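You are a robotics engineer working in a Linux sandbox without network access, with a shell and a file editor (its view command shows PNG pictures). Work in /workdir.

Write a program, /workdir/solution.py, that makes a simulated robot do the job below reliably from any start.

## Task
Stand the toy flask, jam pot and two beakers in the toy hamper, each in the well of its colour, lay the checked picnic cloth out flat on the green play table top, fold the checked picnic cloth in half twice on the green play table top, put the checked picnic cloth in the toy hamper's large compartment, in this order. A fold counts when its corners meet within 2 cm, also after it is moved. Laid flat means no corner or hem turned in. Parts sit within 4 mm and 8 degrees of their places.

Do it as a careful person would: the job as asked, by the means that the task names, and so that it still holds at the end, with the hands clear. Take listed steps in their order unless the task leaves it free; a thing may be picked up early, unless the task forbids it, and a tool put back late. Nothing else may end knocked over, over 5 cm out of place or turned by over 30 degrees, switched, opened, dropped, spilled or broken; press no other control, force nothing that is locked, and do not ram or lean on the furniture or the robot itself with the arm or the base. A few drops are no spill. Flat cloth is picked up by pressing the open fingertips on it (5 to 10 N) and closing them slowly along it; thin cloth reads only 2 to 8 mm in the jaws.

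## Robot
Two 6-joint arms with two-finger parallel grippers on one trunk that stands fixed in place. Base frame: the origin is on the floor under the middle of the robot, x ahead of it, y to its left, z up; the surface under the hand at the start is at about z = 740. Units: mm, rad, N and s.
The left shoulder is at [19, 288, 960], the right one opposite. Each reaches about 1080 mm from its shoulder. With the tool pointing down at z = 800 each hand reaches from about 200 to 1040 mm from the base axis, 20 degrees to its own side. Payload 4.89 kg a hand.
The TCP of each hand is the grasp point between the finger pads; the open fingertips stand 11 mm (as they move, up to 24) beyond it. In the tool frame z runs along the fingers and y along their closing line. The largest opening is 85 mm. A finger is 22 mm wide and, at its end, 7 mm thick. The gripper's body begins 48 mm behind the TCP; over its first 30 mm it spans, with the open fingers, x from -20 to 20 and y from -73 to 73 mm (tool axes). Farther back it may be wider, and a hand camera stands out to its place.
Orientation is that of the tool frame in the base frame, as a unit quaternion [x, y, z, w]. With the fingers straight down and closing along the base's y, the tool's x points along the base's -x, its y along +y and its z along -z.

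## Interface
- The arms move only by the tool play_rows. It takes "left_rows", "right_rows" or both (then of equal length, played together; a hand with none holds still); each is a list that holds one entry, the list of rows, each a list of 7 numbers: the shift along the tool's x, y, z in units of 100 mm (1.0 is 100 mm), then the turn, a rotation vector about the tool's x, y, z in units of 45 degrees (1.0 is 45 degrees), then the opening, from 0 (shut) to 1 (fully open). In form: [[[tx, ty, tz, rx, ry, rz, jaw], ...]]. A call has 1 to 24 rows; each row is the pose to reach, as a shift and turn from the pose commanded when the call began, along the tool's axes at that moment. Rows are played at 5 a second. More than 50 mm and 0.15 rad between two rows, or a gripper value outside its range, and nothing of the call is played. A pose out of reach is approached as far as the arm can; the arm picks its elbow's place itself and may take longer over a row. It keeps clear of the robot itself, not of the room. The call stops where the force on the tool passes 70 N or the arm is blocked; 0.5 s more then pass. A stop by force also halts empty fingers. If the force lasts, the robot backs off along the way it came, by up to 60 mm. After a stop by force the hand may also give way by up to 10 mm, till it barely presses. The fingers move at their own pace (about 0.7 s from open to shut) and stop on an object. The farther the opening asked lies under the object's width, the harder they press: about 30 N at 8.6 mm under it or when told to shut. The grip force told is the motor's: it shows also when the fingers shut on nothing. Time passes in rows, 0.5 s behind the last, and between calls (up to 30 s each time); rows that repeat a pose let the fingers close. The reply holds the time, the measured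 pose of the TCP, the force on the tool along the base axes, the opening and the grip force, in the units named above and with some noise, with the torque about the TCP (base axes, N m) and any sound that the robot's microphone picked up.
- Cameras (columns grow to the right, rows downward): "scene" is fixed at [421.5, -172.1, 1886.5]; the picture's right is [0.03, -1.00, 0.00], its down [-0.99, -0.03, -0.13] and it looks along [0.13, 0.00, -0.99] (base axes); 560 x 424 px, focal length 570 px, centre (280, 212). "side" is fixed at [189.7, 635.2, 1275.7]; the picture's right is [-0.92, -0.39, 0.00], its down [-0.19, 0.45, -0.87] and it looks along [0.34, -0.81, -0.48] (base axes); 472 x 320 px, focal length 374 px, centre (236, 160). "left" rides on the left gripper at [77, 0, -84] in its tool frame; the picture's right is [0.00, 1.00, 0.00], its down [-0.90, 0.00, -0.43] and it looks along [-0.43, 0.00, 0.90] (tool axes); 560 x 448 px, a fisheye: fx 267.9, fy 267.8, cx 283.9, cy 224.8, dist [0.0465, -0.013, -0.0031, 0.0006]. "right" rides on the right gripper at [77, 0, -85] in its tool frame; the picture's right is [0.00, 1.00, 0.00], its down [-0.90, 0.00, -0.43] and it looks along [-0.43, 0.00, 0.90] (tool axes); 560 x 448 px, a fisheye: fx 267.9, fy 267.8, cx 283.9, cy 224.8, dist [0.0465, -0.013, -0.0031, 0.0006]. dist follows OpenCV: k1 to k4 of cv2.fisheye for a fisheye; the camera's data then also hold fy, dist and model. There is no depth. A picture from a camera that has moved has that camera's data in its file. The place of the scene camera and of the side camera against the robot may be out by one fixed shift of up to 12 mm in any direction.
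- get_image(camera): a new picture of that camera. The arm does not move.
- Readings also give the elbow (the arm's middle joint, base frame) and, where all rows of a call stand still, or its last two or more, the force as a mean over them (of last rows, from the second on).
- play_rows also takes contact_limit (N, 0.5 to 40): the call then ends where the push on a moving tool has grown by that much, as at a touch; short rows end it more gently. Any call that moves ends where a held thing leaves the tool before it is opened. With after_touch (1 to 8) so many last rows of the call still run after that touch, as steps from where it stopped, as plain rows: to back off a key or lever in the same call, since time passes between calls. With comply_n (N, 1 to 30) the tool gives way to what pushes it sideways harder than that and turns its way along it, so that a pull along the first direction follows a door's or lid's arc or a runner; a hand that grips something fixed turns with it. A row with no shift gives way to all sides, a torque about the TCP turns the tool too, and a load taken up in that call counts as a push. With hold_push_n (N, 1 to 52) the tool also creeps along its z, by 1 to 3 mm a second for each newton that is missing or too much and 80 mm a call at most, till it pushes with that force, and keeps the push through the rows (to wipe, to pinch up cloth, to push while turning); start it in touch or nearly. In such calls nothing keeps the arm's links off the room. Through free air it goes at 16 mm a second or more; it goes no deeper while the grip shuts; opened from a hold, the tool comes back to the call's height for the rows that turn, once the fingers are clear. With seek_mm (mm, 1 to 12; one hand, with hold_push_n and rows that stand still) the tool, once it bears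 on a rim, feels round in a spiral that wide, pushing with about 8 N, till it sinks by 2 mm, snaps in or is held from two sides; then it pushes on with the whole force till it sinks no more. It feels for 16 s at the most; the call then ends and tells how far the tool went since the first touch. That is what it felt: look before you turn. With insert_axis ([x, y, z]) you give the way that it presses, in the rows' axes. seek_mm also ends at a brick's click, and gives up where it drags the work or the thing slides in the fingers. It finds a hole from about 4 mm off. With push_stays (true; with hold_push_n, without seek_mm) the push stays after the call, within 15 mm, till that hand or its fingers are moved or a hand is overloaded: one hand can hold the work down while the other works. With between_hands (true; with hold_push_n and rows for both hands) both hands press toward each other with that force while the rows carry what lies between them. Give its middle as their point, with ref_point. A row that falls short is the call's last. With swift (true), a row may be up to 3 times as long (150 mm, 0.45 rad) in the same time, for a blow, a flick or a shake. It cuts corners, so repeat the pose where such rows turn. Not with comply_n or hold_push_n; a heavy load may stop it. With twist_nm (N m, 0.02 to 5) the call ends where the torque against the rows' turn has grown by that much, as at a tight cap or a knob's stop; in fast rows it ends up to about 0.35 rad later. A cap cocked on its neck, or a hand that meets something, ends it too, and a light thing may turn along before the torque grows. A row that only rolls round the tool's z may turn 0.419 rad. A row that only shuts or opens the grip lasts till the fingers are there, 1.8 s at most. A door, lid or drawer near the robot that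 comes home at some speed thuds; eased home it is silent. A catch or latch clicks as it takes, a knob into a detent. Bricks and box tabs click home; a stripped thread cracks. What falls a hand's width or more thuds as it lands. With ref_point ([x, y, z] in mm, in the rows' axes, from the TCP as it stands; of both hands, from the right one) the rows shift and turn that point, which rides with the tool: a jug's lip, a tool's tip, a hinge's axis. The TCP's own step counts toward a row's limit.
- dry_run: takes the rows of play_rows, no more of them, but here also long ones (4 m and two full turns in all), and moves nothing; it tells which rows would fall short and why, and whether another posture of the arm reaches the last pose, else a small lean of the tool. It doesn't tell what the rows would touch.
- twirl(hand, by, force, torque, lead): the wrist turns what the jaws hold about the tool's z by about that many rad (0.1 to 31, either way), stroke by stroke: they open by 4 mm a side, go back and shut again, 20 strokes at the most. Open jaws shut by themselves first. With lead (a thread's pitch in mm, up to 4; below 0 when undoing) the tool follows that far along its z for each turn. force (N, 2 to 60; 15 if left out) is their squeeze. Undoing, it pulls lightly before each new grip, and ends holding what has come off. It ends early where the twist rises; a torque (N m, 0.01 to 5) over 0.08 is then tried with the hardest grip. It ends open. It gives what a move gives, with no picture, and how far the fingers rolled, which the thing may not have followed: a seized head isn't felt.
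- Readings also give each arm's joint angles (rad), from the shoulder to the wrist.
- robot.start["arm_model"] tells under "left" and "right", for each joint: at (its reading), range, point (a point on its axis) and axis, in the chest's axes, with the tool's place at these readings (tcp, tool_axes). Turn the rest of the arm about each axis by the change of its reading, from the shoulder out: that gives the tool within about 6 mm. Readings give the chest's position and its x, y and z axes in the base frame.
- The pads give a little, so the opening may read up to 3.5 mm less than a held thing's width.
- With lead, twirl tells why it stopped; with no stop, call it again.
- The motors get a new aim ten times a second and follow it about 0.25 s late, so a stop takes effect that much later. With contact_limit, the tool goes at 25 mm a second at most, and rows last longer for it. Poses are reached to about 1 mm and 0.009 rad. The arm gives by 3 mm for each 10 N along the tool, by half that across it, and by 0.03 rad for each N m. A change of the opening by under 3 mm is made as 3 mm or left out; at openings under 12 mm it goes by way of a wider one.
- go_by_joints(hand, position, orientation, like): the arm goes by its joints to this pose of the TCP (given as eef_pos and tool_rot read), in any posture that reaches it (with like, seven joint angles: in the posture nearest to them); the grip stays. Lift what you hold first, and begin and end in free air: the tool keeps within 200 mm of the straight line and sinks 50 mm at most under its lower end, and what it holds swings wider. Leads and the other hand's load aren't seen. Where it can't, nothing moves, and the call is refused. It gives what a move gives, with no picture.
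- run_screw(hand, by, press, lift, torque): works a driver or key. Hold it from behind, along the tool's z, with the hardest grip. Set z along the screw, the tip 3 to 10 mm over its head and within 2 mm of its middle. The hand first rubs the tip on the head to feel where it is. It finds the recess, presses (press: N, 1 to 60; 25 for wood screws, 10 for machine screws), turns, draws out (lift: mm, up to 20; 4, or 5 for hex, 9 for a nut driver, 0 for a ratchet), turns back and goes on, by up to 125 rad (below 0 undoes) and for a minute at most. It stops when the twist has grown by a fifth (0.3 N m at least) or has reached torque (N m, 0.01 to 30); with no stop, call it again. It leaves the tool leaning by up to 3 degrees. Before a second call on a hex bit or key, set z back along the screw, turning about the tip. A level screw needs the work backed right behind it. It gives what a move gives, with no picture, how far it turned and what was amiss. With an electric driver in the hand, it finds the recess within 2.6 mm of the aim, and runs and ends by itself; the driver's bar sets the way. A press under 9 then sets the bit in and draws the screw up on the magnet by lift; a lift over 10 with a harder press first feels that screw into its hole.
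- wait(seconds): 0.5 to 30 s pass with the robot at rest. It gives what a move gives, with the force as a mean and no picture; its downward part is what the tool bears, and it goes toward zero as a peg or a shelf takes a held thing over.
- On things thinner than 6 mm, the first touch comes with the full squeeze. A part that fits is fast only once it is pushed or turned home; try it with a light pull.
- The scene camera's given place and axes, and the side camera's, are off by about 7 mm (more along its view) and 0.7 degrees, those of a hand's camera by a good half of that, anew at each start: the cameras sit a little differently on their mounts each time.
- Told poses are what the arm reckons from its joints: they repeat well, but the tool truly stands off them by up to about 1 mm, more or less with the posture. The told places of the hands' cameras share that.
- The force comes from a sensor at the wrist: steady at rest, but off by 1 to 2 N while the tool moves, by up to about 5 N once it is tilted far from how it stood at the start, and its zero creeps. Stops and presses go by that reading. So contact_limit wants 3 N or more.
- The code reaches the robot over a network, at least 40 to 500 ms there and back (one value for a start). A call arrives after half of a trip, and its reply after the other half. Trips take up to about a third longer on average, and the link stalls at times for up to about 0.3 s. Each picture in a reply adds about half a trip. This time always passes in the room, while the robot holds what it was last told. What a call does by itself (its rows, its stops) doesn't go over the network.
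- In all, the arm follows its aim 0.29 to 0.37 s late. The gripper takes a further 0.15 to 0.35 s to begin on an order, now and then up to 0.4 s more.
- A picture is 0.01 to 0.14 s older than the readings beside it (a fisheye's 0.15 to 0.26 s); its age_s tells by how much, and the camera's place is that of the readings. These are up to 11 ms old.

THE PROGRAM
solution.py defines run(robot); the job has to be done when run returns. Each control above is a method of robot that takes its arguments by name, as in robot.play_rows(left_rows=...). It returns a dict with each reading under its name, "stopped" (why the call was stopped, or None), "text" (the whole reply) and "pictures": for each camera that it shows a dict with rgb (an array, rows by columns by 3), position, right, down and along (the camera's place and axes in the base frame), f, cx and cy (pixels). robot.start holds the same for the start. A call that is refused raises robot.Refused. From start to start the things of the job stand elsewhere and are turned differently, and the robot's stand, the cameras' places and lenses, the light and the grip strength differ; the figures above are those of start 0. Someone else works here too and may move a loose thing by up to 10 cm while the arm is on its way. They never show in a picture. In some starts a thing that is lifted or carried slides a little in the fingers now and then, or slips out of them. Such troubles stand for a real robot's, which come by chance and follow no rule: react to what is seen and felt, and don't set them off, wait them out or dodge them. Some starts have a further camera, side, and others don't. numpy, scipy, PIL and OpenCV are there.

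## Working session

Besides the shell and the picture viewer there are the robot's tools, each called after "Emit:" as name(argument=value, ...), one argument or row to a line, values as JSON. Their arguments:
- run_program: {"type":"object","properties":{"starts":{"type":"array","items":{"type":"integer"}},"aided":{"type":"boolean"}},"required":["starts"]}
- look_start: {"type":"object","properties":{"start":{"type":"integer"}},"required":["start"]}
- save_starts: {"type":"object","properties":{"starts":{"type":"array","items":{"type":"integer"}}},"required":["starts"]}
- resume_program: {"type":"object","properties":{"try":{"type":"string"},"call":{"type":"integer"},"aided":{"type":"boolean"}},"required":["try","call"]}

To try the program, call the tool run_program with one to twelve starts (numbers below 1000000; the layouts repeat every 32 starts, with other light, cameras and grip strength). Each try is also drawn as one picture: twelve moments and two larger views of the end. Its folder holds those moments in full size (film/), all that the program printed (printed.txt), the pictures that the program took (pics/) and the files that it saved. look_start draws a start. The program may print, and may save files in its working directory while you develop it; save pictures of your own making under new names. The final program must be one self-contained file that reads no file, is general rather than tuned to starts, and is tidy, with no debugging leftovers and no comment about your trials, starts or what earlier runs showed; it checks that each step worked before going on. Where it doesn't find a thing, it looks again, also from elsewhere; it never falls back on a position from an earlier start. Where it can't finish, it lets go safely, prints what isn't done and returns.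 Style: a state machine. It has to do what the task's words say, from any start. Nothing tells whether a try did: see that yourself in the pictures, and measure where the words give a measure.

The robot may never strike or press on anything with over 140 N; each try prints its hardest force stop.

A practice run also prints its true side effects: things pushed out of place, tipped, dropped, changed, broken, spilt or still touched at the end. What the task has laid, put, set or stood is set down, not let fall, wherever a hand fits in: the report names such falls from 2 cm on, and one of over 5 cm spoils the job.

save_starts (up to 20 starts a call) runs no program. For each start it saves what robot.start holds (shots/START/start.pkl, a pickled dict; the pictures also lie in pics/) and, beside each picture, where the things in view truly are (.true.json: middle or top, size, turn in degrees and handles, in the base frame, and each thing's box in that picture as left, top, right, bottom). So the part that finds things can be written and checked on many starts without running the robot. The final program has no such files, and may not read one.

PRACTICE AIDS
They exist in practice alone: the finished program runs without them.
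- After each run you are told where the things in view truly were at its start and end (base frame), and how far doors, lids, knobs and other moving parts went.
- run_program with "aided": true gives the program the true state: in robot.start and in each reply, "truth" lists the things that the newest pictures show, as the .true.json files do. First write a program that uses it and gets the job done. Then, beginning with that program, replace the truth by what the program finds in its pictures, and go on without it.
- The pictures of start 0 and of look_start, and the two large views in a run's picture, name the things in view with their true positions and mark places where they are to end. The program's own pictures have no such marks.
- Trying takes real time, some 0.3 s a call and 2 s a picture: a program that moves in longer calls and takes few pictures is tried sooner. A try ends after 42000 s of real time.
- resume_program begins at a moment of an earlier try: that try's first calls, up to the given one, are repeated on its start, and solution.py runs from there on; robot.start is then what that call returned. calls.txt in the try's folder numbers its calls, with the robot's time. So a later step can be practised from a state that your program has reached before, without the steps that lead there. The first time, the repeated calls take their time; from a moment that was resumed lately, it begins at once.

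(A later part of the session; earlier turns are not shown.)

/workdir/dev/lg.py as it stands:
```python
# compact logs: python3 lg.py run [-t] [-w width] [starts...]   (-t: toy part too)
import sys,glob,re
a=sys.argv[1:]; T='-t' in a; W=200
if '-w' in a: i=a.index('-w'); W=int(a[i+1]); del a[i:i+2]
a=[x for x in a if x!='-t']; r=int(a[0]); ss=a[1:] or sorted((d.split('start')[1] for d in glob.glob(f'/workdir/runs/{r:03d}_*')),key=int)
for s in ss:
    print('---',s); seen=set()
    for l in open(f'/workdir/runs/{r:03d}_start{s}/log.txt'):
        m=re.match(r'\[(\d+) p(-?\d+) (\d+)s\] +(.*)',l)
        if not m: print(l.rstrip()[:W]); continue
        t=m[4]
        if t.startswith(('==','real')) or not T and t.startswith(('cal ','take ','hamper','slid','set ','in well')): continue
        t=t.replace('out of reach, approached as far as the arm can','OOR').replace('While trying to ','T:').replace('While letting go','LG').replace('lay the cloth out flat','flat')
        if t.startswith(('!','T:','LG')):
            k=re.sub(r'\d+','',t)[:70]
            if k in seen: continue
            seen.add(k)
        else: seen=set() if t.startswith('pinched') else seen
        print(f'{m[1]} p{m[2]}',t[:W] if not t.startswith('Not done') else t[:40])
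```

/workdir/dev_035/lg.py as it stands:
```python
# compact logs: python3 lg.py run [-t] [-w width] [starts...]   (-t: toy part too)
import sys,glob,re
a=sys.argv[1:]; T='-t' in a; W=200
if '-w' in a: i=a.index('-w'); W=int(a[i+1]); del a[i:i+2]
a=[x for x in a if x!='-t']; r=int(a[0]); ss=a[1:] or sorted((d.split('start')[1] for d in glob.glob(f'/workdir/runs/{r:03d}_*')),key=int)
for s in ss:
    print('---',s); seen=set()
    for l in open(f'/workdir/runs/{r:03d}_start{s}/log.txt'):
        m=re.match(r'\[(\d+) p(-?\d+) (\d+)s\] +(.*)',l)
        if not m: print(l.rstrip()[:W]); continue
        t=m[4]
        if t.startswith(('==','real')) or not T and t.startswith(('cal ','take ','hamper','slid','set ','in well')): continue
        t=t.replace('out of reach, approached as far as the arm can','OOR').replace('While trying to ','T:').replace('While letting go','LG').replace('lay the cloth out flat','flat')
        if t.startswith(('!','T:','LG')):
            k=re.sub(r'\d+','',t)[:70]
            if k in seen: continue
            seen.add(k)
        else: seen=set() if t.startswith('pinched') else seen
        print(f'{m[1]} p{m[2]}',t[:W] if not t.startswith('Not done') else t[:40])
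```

Emit:
run_program(
  starts=[24,2,14,15,4,5,0,3,12,9,20,1],
  aided=true,
)

```text
start 24: the program ran to its end; ended at 620 s after 271 calls; force stops 0; side effects: none; picture: runs/035_start24/film.png
truly, at the start (base frame, mm): toy flask middle [355.0, -280.0, 781.0], turned -99.0 degrees; toy beaker middle [560.0, -306.0, 765.0], turned -76.0 degrees; toy beaker middle [471.0, -333.0, 765.0], turned -63.0 degrees; toy jam pot middle [665.0, -337.0, 764.0], turned 173.0 degrees; checked picnic cloth middle [465.0, -483.0, 762.0], its own corners [[388.0, -485.0, 741.0], [413.0, -385.0, 741.0], [447.0, -454.0, 755.0], [470.0, -566.0, 741.0]], 21% lying open; green play table top top [575.0, -385.0, 740.0], turned 90.0 degrees; toy hamper's large compartment top [532.0, -117.0, 744.0], turned 90.0 degrees; toy hamper middle [500.0, -117.0, 755.0], turned -90.0 degrees
truly, at the end (base frame, mm): toy flask middle [402.0, -47.0, 785.0], turned -100.0 degrees; toy beaker middle [402.0, -94.0, 769.0], turned -87.0 degrees; toy beaker middle [403.0, -142.0, 769.0], turned -65.0 degrees; toy jam pot middle [403.0, -190.0, 768.0], turned 174.0 degrees; checked picnic cloth middle [523.0, 379.0, 765.0], its own corners [[508.0, 506.0, 741.0], [575.0, 361.0, 750.0], [617.0, 259.0, 750.0], [513.0, 327.0, 751.0]], 39% lying open; green play table top top [575.0, -385.0, 740.0], turned 90.0 degrees; toy hamper's large compartment top [531.0, -117.0, 744.0], turned 90.0 degrees; small yellow t-shirt middle [427.0, 370.0, 761.0], its own corners (two of the hem, then the upper outer ends) [[376.0, 347.0, 743.0], [431.0, 376.0, 742.0], [459.0, 308.0, 741.0], [383.0, 485.0, 741.0]], the middle of its top edge [472.0, 405.0, 742.0], 22% lying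 open; toy hamper middle [500.0, -117.0, 755.0], turned -90.0 degrees; folded teal t-shirt middle [400.0, 775.0, 771.0], turned -89.0 degrees; folded purple t-shirt middle [410.0, 780.0, 750.0], turned -91.0 degrees

start 2: the program ran to its end; ended at 593 s after 219 calls; force stops 0; side effects: none; picture: runs/035_start2/film.png
truly, at the start (base frame, mm): toy flask middle [683.0, -126.0, 781.0], turned 132.0 degrees; toy beaker middle [592.0, -89.0, 765.0], turned 163.0 degrees; toy beaker middle [381.0, -66.0, 765.0], turned 7.0 degrees; toy jam pot middle [479.0, -95.0, 764.0], turned 16.0 degrees; checked picnic cloth middle [496.0, -244.0, 761.0], its own corners [[431.0, -256.0, 741.0], [406.0, -186.0, 741.0], [459.0, -204.0, 774.0], [534.0, -340.0, 741.0]], 20% lying open; green play table top top [575.0, -185.0, 740.0], turned 90.0 degrees; toy hamper's large compartment top [531.0, 83.0, 744.0], turned 90.0 degrees; toy hamper middle [500.0, 83.0, 755.0], turned -90.0 degrees
truly, at the end (base frame, mm): toy flask middle [404.0, 154.0, 785.0], turned 133.0 degrees; toy beaker middle [403.0, 106.0, 769.0], turned 164.0 degrees; toy beaker middle [403.0, 58.0, 769.0], turned 3.0 degrees; toy jam pot middle [403.0, 10.0, 768.0], turned 9.0 degrees; checked picnic cloth middle [612.0, -217.0, 742.0], its own corners [[770.0, -87.0, 741.0], [748.0, -368.0, 741.0], [461.0, -357.0, 741.0], [489.0, -80.0, 759.0]], 94% lying open; green play table top top [575.0, -185.0, 740.0], turned 90.0 degrees; toy hamper's large compartment top [532.0, 83.0, 744.0], turned 90.0 degrees; small yellow t-shirt middle [426.0, 570.0, 762.0], its own corners (two of the hem, then the upper outer ends) [[376.0, 547.0, 743.0], [431.0, 576.0, 742.0],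 [459.0, 508.0, 741.0], [383.0, 685.0, 741.0]], the middle of its top edge [472.0, 605.0, 742.0], 22% lying open; toy hamper middle [500.0, 83.0, 755.0], turned -90.0 degrees

start 14: the program ran to its end; ended at 472 s after 207 calls; force stops 0; side effects: none; picture: runs/035_start14/film.png
truly, at the start (base frame, mm): toy flask middle [778.0, -351.0, 781.0], turned -124.0 degrees; toy beaker middle [708.0, -382.0, 765.0], turned 151.0 degrees; toy beaker middle [571.0, -341.0, 765.0], turned -112.0 degrees; toy jam pot middle [662.0, -319.0, 764.0], turned -85.0 degrees; checked picnic cloth middle [654.0, -569.0, 761.0], its own corners [[583.0, -607.0, 741.0], [551.0, -518.0, 741.0], [624.0, -523.0, 744.0], [755.0, -648.0, 743.0]], 27% lying open; green play table top top [725.0, -435.0, 740.0], turned 90.0 degrees; toy hamper's large compartment top [682.0, -167.0, 744.0], turned 90.0 degrees; toy hamper middle [650.0, -167.0, 755.0], turned -90.0 degrees
truly, at the end (base frame, mm): toy flask middle [552.0, -94.0, 785.0], turned -120.0 degrees; toy beaker middle [553.0, -143.0, 769.0], turned 145.0 degrees; toy beaker middle [553.0, -191.0, 769.0], turned -113.0 degrees; toy jam pot middle [553.0, -238.0, 768.0], turned -85.0 degrees; checked picnic cloth middle [667.0, -176.0, 751.0], its own corners [[694.0, -218.0, 745.0], [610.0, -92.0, 747.0], [598.0, -99.0, 745.0], [601.0, -99.0, 754.0]], 26% lying open; green play table top top [725.0, -435.0, 740.0], turned 90.0 degrees; toy hamper's large compartment top [682.0, -167.0, 744.0], turned 90.0 degrees; small yellow t-shirt middle [577.0, 320.0, 762.0], its own corners (two of the hem, then the upper outer ends) [[526.0, 297.0, 743.0], [581.0, 326.0, 742.0], [609.0, 258.0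, 741.0], [533.0, 435.0, 741.0]], the middle of its top edge [622.0, 355.0, 742.0], 22% lying open; toy hamper middle [650.0, -167.0, 755.0], turned -90.0 degrees; folded teal t-shirt middle [550.0, 726.0, 771.0], turned -89.0 degrees; folded purple t-shirt middle [560.0, 730.0, 750.0], turned -91.0 degrees

start 15: the program ran to its end; ended at 626 s after 233 calls; force stops 0; side effects: none; picture: runs/035_start15/film.png
truly, at the start (base frame, mm): toy flask middle [779.0, -178.0, 781.0], turned 133.0 degrees; toy beaker middle [973.0, -121.0, 765.0], turned 107.0 degrees; toy beaker middle [943.0, -181.0, 765.0], turned -150.0 degrees; toy jam pot middle [870.0, -194.0, 764.0], turned -39.0 degrees; checked picnic cloth middle [833.0, -321.0, 759.0], its own corners [[747.0, -332.0, 741.0], [777.0, -232.0, 741.0], [808.0, -249.0, 763.0], [948.0, -388.0, 743.0]], 30% lying open; green play table top top [925.0, -235.0, 740.0], turned 90.0 degrees; toy hamper's large compartment top [881.0, 33.0, 744.0], turned 90.0 degrees; toy hamper middle [850.0, 33.0, 755.0], turned -90.0 degrees
truly, at the end (base frame, mm): toy flask middle [754.0, 105.0, 785.0], turned 135.0 degrees; toy beaker middle [754.0, 57.0, 769.0], turned 156.0 degrees; toy beaker middle [754.0, 10.0, 769.0], turned -98.0 degrees; toy jam pot middle [753.0, -39.0, 768.0], turned -33.0 degrees; checked picnic cloth middle [830.0, -258.0, 742.0], its own corners [[985.0, -396.0, 741.0], [705.0, -392.0, 747.0], [673.0, -122.0, 744.0], [958.0, -113.0, 741.0]], 95% lying open; green play table top top [925.0, -235.0, 740.0], turned 90.0 degrees; toy hamper's large compartment top [882.0, 34.0, 744.0], turned 90.0 degrees; small yellow t-shirt middle [776.0, 520.0, 762.0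], its own corners (two of the hem, then the upper outer ends) [[726.0, 497.0, 743.0], [781.0, 526.0, 742.0], [809.0, 458.0, 741.0], [733.0, 635.0, 741.0]], the middle of its top edge [822.0, 555.0, 742.0], 22% lying open

start 4: the program ran to its end; ended at 568 s after 208 calls; force stops 0; side effects: none; picture: runs/035_start4/film.png
truly, at the start (base frame, mm): toy flask middle [645.0, -123.0, 781.0], turned 75.0 degrees; toy beaker middle [862.0, -76.0, 765.0], turned -175.0 degrees; toy beaker middle [986.0, -96.0, 765.0], turned 81.0 degrees; toy jam pot middle [737.0, -74.0, 764.0], turned 153.0 degrees; checked picnic cloth middle [786.0, -278.0, 763.0], its own corners [[710.0, -275.0, 741.0], [727.0, -185.0, 741.0], [747.0, -226.0, 749.0], [875.0, -387.0, 748.0]], 23% lying open; green play table top top [875.0, -185.0, 740.0], turned 90.0 degrees; toy hamper's large compartment top [831.0, 83.0, 744.0], turned 90.0 degrees; toy hamper middle [800.0, 83.0, 755.0], turned -90.0 degrees
truly, at the end (base frame, mm): toy flask middle [704.0, 155.0, 785.0], turned 69.0 degrees; toy beaker middle [703.0, 107.0, 769.0], turned -177.0 degrees; toy beaker middle [703.0, 59.0, 769.0], turned 129.0 degrees; toy jam pot middle [703.0, 11.0, 768.0], turned 159.0 degrees; checked picnic cloth middle [801.0, -206.0, 743.0], its own corners [[916.0, -346.0, 741.0], [673.0, -351.0, 741.0], [654.0, -60.0, 746.0], [946.0, -67.0, 748.0]], 90% lying open; green play table top top [875.0, -185.0, 740.0], turned 90.0 degrees; toy hamper's large compartment top [832.0, 83.0, 744.0], turned 90.0 degrees; small yellow t-shirt middle [727.0, 570.0, 762.0], its own corners (two of the hem, then the upper outer ends) [[676.0, 547.0, 743.0], [731.0, 576.0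, 742.0], [759.0, 508.0, 741.0], [683.0, 685.0, 741.0]], the middle of its top edge [772.0, 605.0, 742.0], 22% lying open

start 5: the program ran to its end; ended at 622 s after 251 calls; force stops 0; side effects: none; picture: runs/035_start5/film.png
truly, at the start (base frame, mm): toy flask middle [610.0, -220.0, 781.0], turned 97.0 degrees; toy beaker middle [679.0, -183.0, 765.0], turned -143.0 degrees; toy beaker middle [774.0, -210.0, 765.0], turned -156.0 degrees; toy jam pot middle [841.0, -168.0, 764.0], turned -29.0 degrees; checked picnic cloth middle [818.0, -364.0, 762.0], its own corners [[751.0, -401.0, 741.0], [728.0, -313.0, 741.0], [784.0, -341.0, 744.0], [866.0, -443.0, 741.0]], 21% lying open; green play table top top [825.0, -285.0, 740.0], turned 90.0 degrees; toy hamper's large compartment top [782.0, -17.0, 744.0], turned 90.0 degrees; toy hamper middle [750.0, -17.0, 755.0], turned -90.0 degrees
truly, at the end (base frame, mm): toy flask middle [651.0, 56.0, 785.0], turned 99.0 degrees; toy beaker middle [652.0, 8.0, 769.0], turned -142.0 degrees; toy beaker middle [652.0, -40.0, 769.0], turned -151.0 degrees; toy jam pot middle [653.0, -88.0, 768.0], turned -25.0 degrees; checked picnic cloth middle [678.0, -307.0, 751.0], its own corners [[764.0, -433.0, 756.0], [715.0, -227.0, 741.0], [728.0, -205.0, 741.0], [696.0, -464.0, 743.0]], 33% lying open; green play table top top [825.0, -285.0, 740.0], turned 90.0 degrees; toy hamper's large compartment top [781.0, -15.0, 744.0], turned 90.0 degrees; small yellow t-shirt middle [677.0, 470.0, 762.0], its own corners (two of the hem, then the upper outer ends) [[626.0, 447.0, 743.0], [681.0, 476.0, 742.0], [709.0, 408.0, 741.0], [633.0, 585.0, 741.0]], the middle of its top edge [722.0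, 505.0, 742.0], 22% lying open

start 0: the program ran to its end; ended at 502 s after 209 calls; force stops 0; side effects: none; picture: runs/035_start0/film.png
truly, at the start (base frame, mm): toy flask middle [512.0, -102.0, 781.0], turned -81.0 degrees; toy beaker middle [659.0, -127.0, 765.0], turned -69.0 degrees; toy beaker middle [632.0, -62.0, 765.0], turned 62.0 degrees; toy jam pot middle [704.0, -64.0, 764.0], turned 19.0 degrees; checked picnic cloth middle [604.0, -351.0, 759.0], its own corners [[525.0, -363.0, 743.0], [530.0, -272.0, 741.0], [571.0, -286.0, 742.0], [663.0, -477.0, 743.0]], 23% lying open; green play table top top [675.0, -185.0, 740.0], turned 90.0 degrees; toy hamper's large compartment top [631.0, 83.0, 744.0], turned 90.0 degrees; toy hamper middle [600.0, 83.0, 755.0], turned -90.0 degrees
truly, at the end (base frame, mm): toy flask middle [503.0, 153.0, 785.0], turned -84.0 degrees; toy beaker middle [503.0, 106.0, 769.0], turned -74.0 degrees; toy beaker middle [503.0, 58.0, 769.0], turned 67.0 degrees; toy jam pot middle [503.0, 9.0, 768.0], turned 0.0 degrees; checked picnic cloth middle [619.0, 79.0, 747.0], its own corners [[553.0, 4.0, 746.0], [550.0, 14.0, 746.0], [548.0, 13.0, 745.0], [555.0, 4.0, 748.0]], 25% lying open; green play table top top [675.0, -185.0, 740.0], turned 90.0 degrees; toy hamper's large compartment top [631.0, 82.0, 744.0], turned 90.0 degrees; small yellow t-shirt middle [527.0, 570.0, 762.0], its own corners (two of the hem, then the upper outer ends) [[476.0, 547.0, 743.0], [531.0, 576.0, 742.0], [559.0, 508.0, 741.0], [483.0, 685.0, 741.0]], the middle of its top edge [572.0, 605.0, 742.0], 22% lying open; toy hamper middle [600.0, 82.0, 755.0], turned -90.0 degrees

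start 3: the program ran to its end; ended at 480 s after 209 calls; force stops 0; side effects: none; picture: runs/035_start3/film.png
truly, at the start (base frame, mm): toy flask middle [626.0, -174.0, 781.0], turned 164.0 degrees; toy beaker middle [710.0, -153.0, 765.0], turned -79.0 degrees; toy beaker middle [575.0, -113.0, 765.0], turned -176.0 degrees; toy jam pot middle [821.0, -181.0, 764.0], turned 168.0 degrees; checked picnic cloth middle [565.0, -357.0, 761.0], its own corners [[498.0, -358.0, 741.0], [512.0, -273.0, 741.0], [529.0, -314.0, 751.0], [642.0, -467.0, 759.0]], 22% lying open; green play table top top [725.0, -235.0, 740.0], turned 90.0 degrees; toy hamper's large compartment top [681.0, 33.0, 744.0], turned 90.0 degrees; toy hamper middle [650.0, 33.0, 755.0], turned -90.0 degrees
truly, at the end (base frame, mm): toy flask middle [549.0, 104.0, 785.0], turned 162.0 degrees; toy beaker middle [549.0, 56.0, 769.0], turned -81.0 degrees; toy beaker middle [549.0, 8.0, 769.0], turned -173.0 degrees; toy jam pot middle [549.0, -39.0, 768.0], turned 172.0 degrees; checked picnic cloth middle [657.0, 34.0, 747.0], its own corners [[595.0, 102.0, 751.0], [591.0, 106.0, 746.0], [595.0, 104.0, 746.0], [591.0, 103.0, 745.0]], 26% lying open; green play table top top [725.0, -235.0, 740.0], turned 90.0 degrees; toy hamper's large compartment top [677.0, 32.0, 744.0], turned 90.0 degrees; small yellow t-shirt middle [576.0, 520.0, 762.0], its own corners (two of the hem, then the upper outer ends) [[526.0, 497.0, 743.0], [581.0, 526.0, 742.0], [609.0, 458.0, 741.0], [533.0, 635.0, 741.0]], the middle of its top edge [622.0, 555.0, 742.0], 22% lying open

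start 12: the program ran to its end; ended at 589 s after 232 calls; force stops 0; side effects: none; picture: runs/035_start12/film.png
truly, at the start (base frame, mm): toy flask middle [558.0, -242.0, 781.0], turned 27.0 degrees; toy beaker middle [898.0, -214.0, 765.0], turned 152.0 degrees; toy beaker middle [836.0, -203.0, 765.0], turned -69.0 degrees; toy jam pot middle [698.0, -206.0, 764.0], turned -159.0 degrees; checked picnic cloth middle [706.0, -433.0, 760.0], its own corners [[630.0, -442.0, 741.0], [640.0, -353.0, 741.0], [670.0, -359.0, 742.0], [726.0, -537.0, 741.0]], 23% lying open; green play table top top [775.0, -285.0, 740.0], turned 90.0 degrees; toy hamper's large compartment top [732.0, -17.0, 744.0], turned 90.0 degrees; toy hamper middle [700.0, -17.0, 755.0], turned -90.0 degrees
truly, at the end (base frame, mm): toy flask middle [603.0, 56.0, 785.0], turned 29.0 degrees; toy beaker middle [603.0, 7.0, 769.0], turned 114.0 degrees; toy beaker middle [603.0, -41.0, 769.0], turned -63.0 degrees; toy jam pot middle [603.0, -90.0, 768.0], turned -156.0 degrees; checked picnic cloth middle [699.0, -303.0, 742.0], its own corners [[555.0, -449.0, 741.0], [566.0, -168.0, 748.0], [818.0, -163.0, 741.0], [840.0, -447.0, 744.0]], 95% lying open; green play table top top [775.0, -285.0, 740.0], turned 90.0 degrees; toy hamper's large compartment top [732.0, -17.0, 744.0], turned 90.0 degrees; small yellow t-shirt middle [627.0, 470.0, 762.0], its own corners (two of the hem, then the upper outer ends) [[576.0, 447.0, 743.0], [631.0, 476.0, 742.0], [659.0, 408.0, 741.0], [583.0, 585.0, 741.0]], the middle of its top edge [672.0, 505.0, 742.0], 22% lying open

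start 9: the program ran to its end; ended at 566 s after 238 calls; force stops 0; side effects: none; picture: runs/035_start9/film.png
truly, at the start (base frame, mm): toy flask middle [670.0, -88.0, 781.0], turned -102.0 degrees; toy beaker middle [586.0, -127.0, 765.0], turned -43.0 degrees; toy beaker middle [732.0, -94.0, 765.0], turned -129.0 degrees; toy jam pot middle [867.0, -138.0, 764.0], turned 53.0 degrees; checked picnic cloth middle [725.0, -345.0, 762.0], its own corners [[641.0, -361.0, 741.0], [627.0, -273.0, 741.0], [698.0, -295.0, 741.0], [808.0, -406.0, 741.0]], 25% lying open; green play table top top [775.0, -185.0, 740.0], turned 90.0 degrees; toy hamper's large compartment top [731.0, 83.0, 744.0], turned 90.0 degrees; toy hamper middle [700.0, 83.0, 755.0], turned -90.0 degrees
truly, at the end (base frame, mm): toy flask middle [603.0, 154.0, 785.0], turned -144.0 degrees; toy beaker middle [603.0, 107.0, 769.0], turned -39.0 degrees; toy beaker middle [603.0, 59.0, 769.0], turned -134.0 degrees; toy jam pot middle [602.0, 11.0, 768.0], turned 55.0 degrees; checked picnic cloth middle [612.0, -161.0, 750.0], its own corners [[710.0, -128.0, 741.0], [615.0, -142.0, 741.0], [641.0, -150.0, 743.0], [636.0, -151.0, 741.0]], 24% lying open; green play table top top [775.0, -185.0, 740.0], turned 90.0 degrees; toy hamper's large compartment top [731.0, 83.0, 744.0], turned 90.0 degrees; small yellow t-shirt middle [627.0, 570.0, 762.0], its own corners (two of the hem, then the upper outer ends) [[576.0, 547.0, 743.0], [631.0, 576.0, 742.0], [659.0, 508.0, 741.0], [583.0, 685.0, 741.0]], the middle of its top edge [672.0, 605.0, 742.0], 22% lying open

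start 20: the program ran to its end; ended at 578 s after 229 calls; force stops 0; side effects: none; picture: runs/035_start20/film.png
truly, at the start (base frame, mm): toy flask middle [853.0, -128.0, 781.0], turned -115.0 degrees; toy beaker middle [651.0, -120.0, 765.0], turned -17.0 degrees; toy beaker middle [762.0, -111.0, 765.0], turned -35.0 degrees; toy jam pot middle [933.0, -57.0, 764.0], turned -91.0 degrees; checked picnic cloth middle [688.0, -284.0, 764.0], its own corners [[614.0, -299.0, 741.0], [612.0, -212.0, 741.0], [645.0, -242.0, 747.0], [797.0, -363.0, 746.0]], 19% lying open; green play table top top [825.0, -185.0, 740.0], turned 90.0 degrees; toy hamper's large compartment top [781.0, 83.0, 744.0], turned 90.0 degrees; toy hamper middle [750.0, 83.0, 755.0], turned -90.0 degrees
truly, at the end (base frame, mm): toy flask middle [653.0, 155.0, 785.0], turned -114.0 degrees; toy beaker middle [652.0, 106.0, 769.0], turned -23.0 degrees; toy beaker middle [653.0, 58.0, 769.0], turned -38.0 degrees; toy jam pot middle [653.0, 11.0, 768.0], turned -28.0 degrees; checked picnic cloth middle [748.0, -223.0, 742.0], its own corners [[601.0, -366.0, 746.0], [608.0, -77.0, 741.0], [898.0, -85.0, 743.0], [877.0, -337.0, 741.0]], 97% lying open; green play table top top [825.0, -185.0, 740.0], turned 90.0 degrees; toy hamper's large compartment top [781.0, 83.0, 744.0], turned 90.0 degrees; small yellow t-shirt middle [677.0, 570.0, 762.0], its own corners (two of the hem, then the upper outer ends) [[626.0, 547.0, 743.0], [681.0, 576.0, 742.0], [709.0, 508.0, 741.0], [633.0, 685.0, 741.0]], the middle of its top edge [722.0, 605.0, 742.0], 22% lying open

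start 1: the program ran to its end; ended at 708 s after 244 calls; force stops 0; side effects: none; picture: runs/035_start1/film.png
truly, at the start (base frame, mm): toy flask middle [726.0, -188.0, 781.0], turned -13.0 degrees; toy beaker middle [792.0, -191.0, 765.0], turned -81.0 degrees; toy beaker middle [918.0, -211.0, 765.0], turned 153.0 degrees; toy jam pot middle [839.0, -129.0, 764.0], turned 139.0 degrees; checked picnic cloth middle [797.0, -394.0, 759.0], its own corners [[714.0, -389.0, 741.0], [720.0, -306.0, 741.0], [773.0, -361.0, 777.0], [864.0, -497.0, 741.0]], 26% lying open; green play table top top [825.0, -235.0, 740.0], turned 90.0 degrees; toy hamper's large compartment top [781.0, 33.0, 744.0], turned 90.0 degrees; toy hamper middle [750.0, 33.0, 755.0], turned -90.0 degrees
truly, at the end (base frame, mm): toy flask middle [652.0, 106.0, 785.0], turned -44.0 degrees; toy beaker middle [652.0, 59.0, 769.0], turned -76.0 degrees; toy beaker middle [653.0, 10.0, 769.0], turned 150.0 degrees; toy jam pot middle [653.0, -37.0, 768.0], turned 140.0 degrees; checked picnic cloth middle [697.0, -264.0, 749.0], its own corners [[609.0, -291.0, 741.0], [614.0, -294.0, 742.0], [607.0, -301.0, 741.0], [608.0, -291.0, 744.0]], 22% lying open; green play table top top [825.0, -235.0, 740.0], turned 90.0 degrees; toy hamper's large compartment top [781.0, 36.0, 744.0], turned 91.0 degrees; small yellow t-shirt middle [676.0, 520.0, 762.0], its own corners (two of the hem, then the upper outer ends) [[626.0, 497.0, 743.0], [681.0, 526.0, 742.0], [709.0, 458.0, 741.0], [633.0, 635.0, 741.0]], the middle of its top edge [722.0, 555.0, 742.0], 22% lying open
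```

```bash
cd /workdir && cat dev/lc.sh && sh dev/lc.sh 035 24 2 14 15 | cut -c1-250
```

```text
python3 /workdir/dev/lg.py "$@" -w 220 | grep -v -e ' laid ' -e ' taut ' -e 'moved?' -e ' opened ' -e 'shaken' | sed -E 's/SEE ([-0-9]+,[-0-9]+,[-0-9]+ ){4}/SEE /; s/ True \[/ [/; s/ of \[.*//; s/ merit [-0-9.]+//; s/pinched (\[[^]]*\]) \[\(.(.)., ([0-9.]+), [^)]*\)(, \(.(.)., ([0-9.]+), [^)]*\))?\]/pin \1 \3 \6/; s/\. +/ /g; s/ share/ sh/; s/; the commanded.*//; s/stretched/str/; s/\[\([-0-9.]+, [-0-9.]+\), \([-0-9.]+, [-0-9.]+\)\]$//' | awk '{ if ($3=="CHOSE"||$3=="pin"||$3=="str"||$3=="pulled") { $1="";$2=""; printf " |%s", $0 } else printf "\n%s", $0 }'; echo

--- 24
60 p25 SEE open 0.21 top 66 sh 0.23 [157 151 144 140.] unev 30.2 |  CHOSE [(1, 89, 0.9)] d 0 cost 0.8 swing -0.4 lead 75 out [45] |  pin [2.0] 2.0
78 p29 SEE open 0.5 top 38 sh 0.53 [383 176 383 176.] unev 96.4 |  CHOSE [(1, 87, 1.0), ('-', 115, 0.0)] d 294 cost 1.5 swing -0.2 lead 0 out [-61, 27] |  pin [2.6, 2.3] 2.3 2.0
90 p31 ! 2.0 2.3 ['right hand OOR: row 3 (row 3: the arm would meet the other arm; sho']
90 p31 T:flat: the left hand fell short of its pose
103 p33 SEE open 0.36 top 40 sh 0.39 [134 297 118 269.] unev 32.4 |  CHOSE [(0, 126, 0.0)] d 0 cost 0.9 swing -1.6 lead 150 out [26] |  pin [0.0] 0.0 |  pin [4.0] 4.0
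124 p37 SEE open 0.35 top 29 sh 0.37 [300 114 244 130.] unev 27.8 |  CHOSE [(1, 70, 0.3), ('-', 108, 0.3)] d 240 cost 1.0 swing -1.4 lead 0 out [1, 9] |  pin [3.6, 4.0] 3.6 4.0 |  str True 228 336 [3.6, 3.6]
148 p42 SEE open 0.32 top 31 sh 0.34 [289 89 292 113.] unev 14.1 |  CHOSE [('-', 96, 1.0), ('-', 99, 0.9)] d 286 cost 3.0 swing -0.3 lead -180 out [12, 1] |  pin [2.6, 7.9] 2.6 7.9
167 p46 SEE open 0.4 top 26 sh 0.42 [175 311 175 311.] unev 83.6 |  CHOSE [(1, 85, 1.0), ('-', 104, 0.0)] d 217 cost 0.9 swing 0.6 lead 0 out [23, -4] |  pin [3.3, 10.6] 3.3 10.6 |  str True 281 336 [10.6, 2.6]
191 p51 SEE open 0.5 top 34 sh 0.53 [277 263 277 263.] unev 95.9 |  CHOSE [(0, 89, 1.0), ('-', 80, 0.7)] d 260 cost 2.0 swing -2.0 lead 0 out [-37, 8] |  pin [2.0, 2.0] 2.0 2.0 |  str True 225 336 [2.0, 2.0]
209 p54 ! 2.0 2.0 ['left hand OOR: row 5 (row 5: the arm would meet the other arm; shor', 'right hand OOR: row 5 (row 5: the arm would meet the other arm; sho']
209 p54 T:flat: the left hand fell short of its pose
213 p54 LG: there is no room to lay the cloth
217 p55 SEE open 0.39 top 78
219 p56 SEE open 0.39 top 78
221 p57 SEE open 0.39 top 78
223 p58 SEE open 0.39 top 78
225 p59 SEE open 0.39 top 78
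225 p59 T:see how the cloth lies: the cloth is not in sight
228 p60 SEE open 0.39 top 78
230 p61 SEE open 0.39 top 78
232 p62 SEE open 0.39 top 78
234 p63 SEE open 0.39 top 78
236 p64 SEE open 0.39 top 78
239 p65 SEE open 0.39 top 78
241 p66 SEE open 0.39 top 78
243 p67 SEE open 0.39 top 78
245 p68 SEE open 0.39 top 78
247 p69 SEE open 0.39 top 78
250 p70 SEE open 0.39 top 78
252 p71 SEE open 0.39 top 78
254 p72 SEE open 0.39 top 78
256 p73 SEE open 0.39 top 78
258 p74 SEE open 0.39 top 78
261 p75 SEE open 0.39 top 78
263 p76 SEE open 0.39 top 78
265 p77 SEE open 0.39 top 78
267 p78 SEE open 0.39 top 78
269 p79 SEE open 0.39 top 78
271 p79 Not done: flat; fold the cloth in half; 
--- 2
60 p25 SEE open 0.2 top 56 sh 0.22 [172 152 172 152.] unev 63.2 |  CHOSE [(1, 88, 1.0)] d 0 cost 0.5 swing -0.0 lead 135 out [45] |  pin [3.2] 2.4
78 p29 SEE open 0.32 top 44 sh 0.34 [314 152 314 152.] unev 90.0 |  CHOSE [('-', 71, 0.5), ('-', 90, 0.7)] d 254 cost 0.9 swing -0.1 lead 0 out [-74, -11] |  pin [3.6, 2.0] 3.2 2.0 |  str True 228 336 [2.0, 3.2]
102 p34 SEE open 0.46 top 29 sh 0.50 [276 140 265 197.] unev 50.7 |  CHOSE [(1, 89, 1.0)] d 0 cost 0.5 swing -0.1 lead 135 out [-45] |  pin [2.4] 2.4
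120 p38 SEE open 0.49 top 33 sh 0.53 [365 190 365 190.] unev 111.8 |  CHOSE [(1, 92, 1.0), ('-', 105, 0.1)] d 306 cost 0.5 swing -1.1 lead 0 out [0, 15] |  pin [2.0, 2.4] 2.0 2.4 |  str True 305 336 [2.4, 2.0]
143 p43 SEE open 0.72 top 19 sh 0.77 [297 290 297 290.] unev 117.1 |  CHOSE [(0, 92, 1.0), (1, 92, 1.0)] d 290 cost 0.5 swing -1.9 lead 0 out [-22, 3] |  pin [2.4, 2.0] 2.4 2.0
157 p45 SEE open 0.89 top 17 sh 0.95 [288 257 293 291.] unev 9.2 |  pulled [2, '-'] 251
163 p47 SEE open 0.9 top 16 sh 0.95 [260 297 286 285.] unev 8.5 |  CHOSE [(3, 87, 1.0), (0, 91, 1.0)] d 293 cost 0.4 swing -1.6 lead 0 out [-7, 0] |  pin [9.2, 2.4] 9.2 2.4
178 p50 SEE open 0.86 top 20 sh 0.91 [297 281 287 244.] unev 10.9 |  pulled ['-', '-'] 233
184 p52 SEE open 0.87 top 20 sh 0.92 [299 277 284 251.] unev 10.0 |  pulled [1, 0] 272
190 p54 SEE open 0.88 top 17 sh 0.94 [298 289 288 246.] unev 6.3 |  CHOSE [(1, 91, 1.0), (2, 89, 1.0)] d 293 cost 2.3 swing 1.5 lead -90 out [2, 0] |  pin [2.0, 2.4] 2.0 2.4
204 p57 SEE open 0.99 top 19 sh 1.03 [299 294 293 292.] unev 14.7 |  CHOSE [(1, 91, 1.0), (0, 80, 0.9)] d 290 cost 0.5 swing 0.0 lead 0 out [-2, -13] |  pin [2.0, 2.4] 2.0 2.4
218 p59 SEE open 0.94 top 19 sh 1.00 [287 291 281 296.] unev 15.1
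219 p59 Not done: flat; fold the cloth in half; 
--- 14
60 p25 SEE open 0.27 top 59 sh 0.29 [236 153 236 153.] unev 48.6 |  CHOSE [(3, 84, 1.0)] d 0 cost 1.4 swing -2.4 lead 150 out [-47] |  pin [2.3] 2.3
81 p29 SEE open 0.42 top 42 sh 0.44 [350 148 350 148.] unev 75.1 |  CHOSE [(3, 82, 0.9), ('-', 132, 0.0)] d 271 cost 3.3 swing -0.9 lead 14 out [-14, -4] |  pin [0.0, 2.3] 0.0 2.3 |  pin [3.3] 2.6 |  str True 272 336 [2.3, 2.6]
108 p34 SEE open 0.68 top 28 sh 0.73 [290 270 290 270.] unev 110.2 |  CHOSE [(1, 90, 1.0), (2, 88, 1.0)] d 287 cost 5.2 swing -0.7 lead -180 out [0, 1] |  pin [2.0, 2.0] 2.0 2.0
128 p38 SEE open 0.96 top 12 sh 1.01 [298 283 288 295.] unev 7.1
128 p38 plan cost 2.3 swing 0.0 lead 0 [ 643 -449.] end leans [0.2, 0.0] |  pin [11.2, 9.9] 2.3 2.3
138 p40 SEE open 0.5 top 12 sh 0.54 [147 301 151 298.] unev 5.4
138 p40 edge [ 473.5 -435 ] overhang [-34.1 -33.8] None
146 p42 SEE open 0.51 top 11 sh 0.53 [296 145 302 151.] unev 4.5
146 p42 edge [ 473.9 -435 ] overhang [-13.2 -13.9] None
154 p44 SEE open 0.52 top 11 sh 0.53 False [288 148 300 153.] unev 3.8
156 p45 SEE open 0.52 top 11 sh 0.53 [153 289 148 300.] unev 4.2
156 p45 edge [ 473.6 -435 ] overhang [18.3 18.7] [302.1 295.9]
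162 p48 under [50.5, 50.5] 750,-489,1 752,-491,2 463,-488,1 460,-487,-5 open 0.52 top 11
165 p50 shut [2.0, 1.7] 750,-489,1 752,-491,2 462,-487,9 458,-485,7 open 0.52 top 15
167 p51 up 95 631,-485,1 632,-487,2 508,-490,132 509,-483,137 open 0.27 top 137
170 p53 down [1.7, 1.7] 638,-484,1 639,-487,3 623,-482,19 631,-479,17 open 0.24 top 27
175 p54 SEE open 0.26 top 19 sh 0.27 [147 152 152 151.] unev 8.0
175 p54 edge [ 473.7 -435 ] overhang [-11.6 -28.1] None
182 p56 SEE open 0.27 top 17 sh 0.27 [152 151 149 151.] unev 7.0
182 p56 edge [ 472.7 -435 ] overhang [-12.9 -14.2] None
188 p58 SEE open 0.27 top 17 sh 0.27 [151 152 153 149.] unev 14.7
188 p58 edge [ 473.3 -435 ] overhang [19.6 18.9] [151.4 150.8]
194 p61 under [50.5, 50.5] 470,-359,1 469,-357,4 458,-367,-4 457,-365,7 open 0.27 top 18
197 p63 shut [3.3, 3.3] 471,-354,-1 473,-359,17 453,-366,12 456,-364,15 open 0.25 top 19
202 p65 down [2.6, 2.6] 694,-218,5 621,-98,25 602,-103,26 607,-103,28 open 0.24 top 30
206 p66 END 694,-218,5 610,-92,7 598,-99,5 601,-99,14 open 0.26 top 22 [0.85, 0.82, 0.73, 0.9] sh 0.25 [146 145 147 143.] unev 5.4 [-14.9  -8.5]
--- 15
64 p25 SEE open 0.3 top 65 sh 0.31 [200 119 221 171.] unev 69.0 |  CHOSE [('-', 78, 0.8)] d 0 cost 1.0 swing -2.1 lead 119 out [-50] |  pin [4.0] 4.0
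83 p29 SEE open 0.31 top 57 sh 0.32 [308 141 308 141.] unev 80.0 |  CHOSE [(0, 90, 1.0), (1, 95, 1.0)] d 235 cost 3.1 swing 1.0 lead 90 out [-1, 102] |  pin [3.1, 1.9] 3.1 1.9 |  str True 246 336 [1.9, 3.1]
107 p34 SEE open 0.73 top 29 sh 0.78 [282 301 282 301.] unev 95.8 |  CHOSE [(3, 93, 1.0), ('-', 82, 0.9)] d 284 cost 4.3 swing -0.3 lead -180 out [9, -12] |  pin [1.9, 2.4] 1.9 2.4
120 p36 SEE open 0.9 top 25 sh 0.94 [293 312 296 234.] unev 21.0
122 p36 ! 0.0 0.0 ['the right forearm leant on something, up to 10 N'] |  pulled [1, 0] 212
125 p37 SEE open 0.93 top 26 sh 0.98 [286 311 292 262.] unev 13.1 |  CHOSE [(2, 85, 1.0), (3, 91, 1.0)] d 299 cost 6.3 swing -0.4 lead -105 out [-1, -45] |  pin [1.9, 2.4] 1.9 2.4
140 p40 SEE open 0.96 top 16 sh 1.01 [296 278 294 299.] unev 13.4 |  CHOSE [(1, 98, 1.0), (0, 104, 0.8)] d 283 cost 4.4 swing -1.3 lead 0 out [4, 11] |  pin [1.9, 1.9] 1.9 1.9
154 p43 SEE open 0.86 top 15 sh 0.92 [245 297 279 291.] unev 24.8 |  pulled ['-', '-'] 234
160 p44 SEE open 0.88 top 15 sh 0.93 [249 296 275 297.] unev 11.5 |  pulled ['-', 3] 261
166 p46 SEE open 0.87 top 15 sh 0.91 [247 289 277 296.] unev 6.1 |  CHOSE [(3, 85, 1.0), (2, 95, 1.0)] d 293 cost 4.4 swing 0.1 lead -180 out [2, 4] |  pin [1.6, 1.9] 1.6 1.9
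180 p49 SEE open 0.95 top 14 sh 1.00 [293 286 294 281.] unev 12.7 |  pulled [0, 3] 276
187 p51 SEE open 0.96 top 14 sh 1.01 [294 286 293 288.] unev 11.1 |  CHOSE [(3, 98, 1.0), (0, 84, 1.0)] d 291 cost 4.5 swing -1.4 lead 14 out [-93, 7] |  pin [2.4, 1.9] 2.4 1.9
201 p54 SEE open 0.9 top 19 sh 0.95 [303 290 253 294.] unev 12.3 |  pulled ['-', '-'] 240
207 p56 SEE open 0.95 top 15 sh 1.00 [292 286 287 296.] unev 13.3 |  CHOSE [(2, 90, 1.0), (1, 120, 0.0)] d 276 cost 2.7 swing -0.0 lead -180 out [2, 0] |  pin [1.9, 1.6] 1.9 1.6 |  str True 257 336 [1.6, 1.9]
226 p60 SEE open 0.93 top 16 sh 0.98 [283 297 290 277.] unev 13.0
226 p60 inset 70 |  pulled [3, 2] 275
232 p62 SEE open 0.95 top 8 sh 1.00 [286 293 289 292.] unev 12.6
233 p62 Not done: flat; fold the cloth in half; 
```

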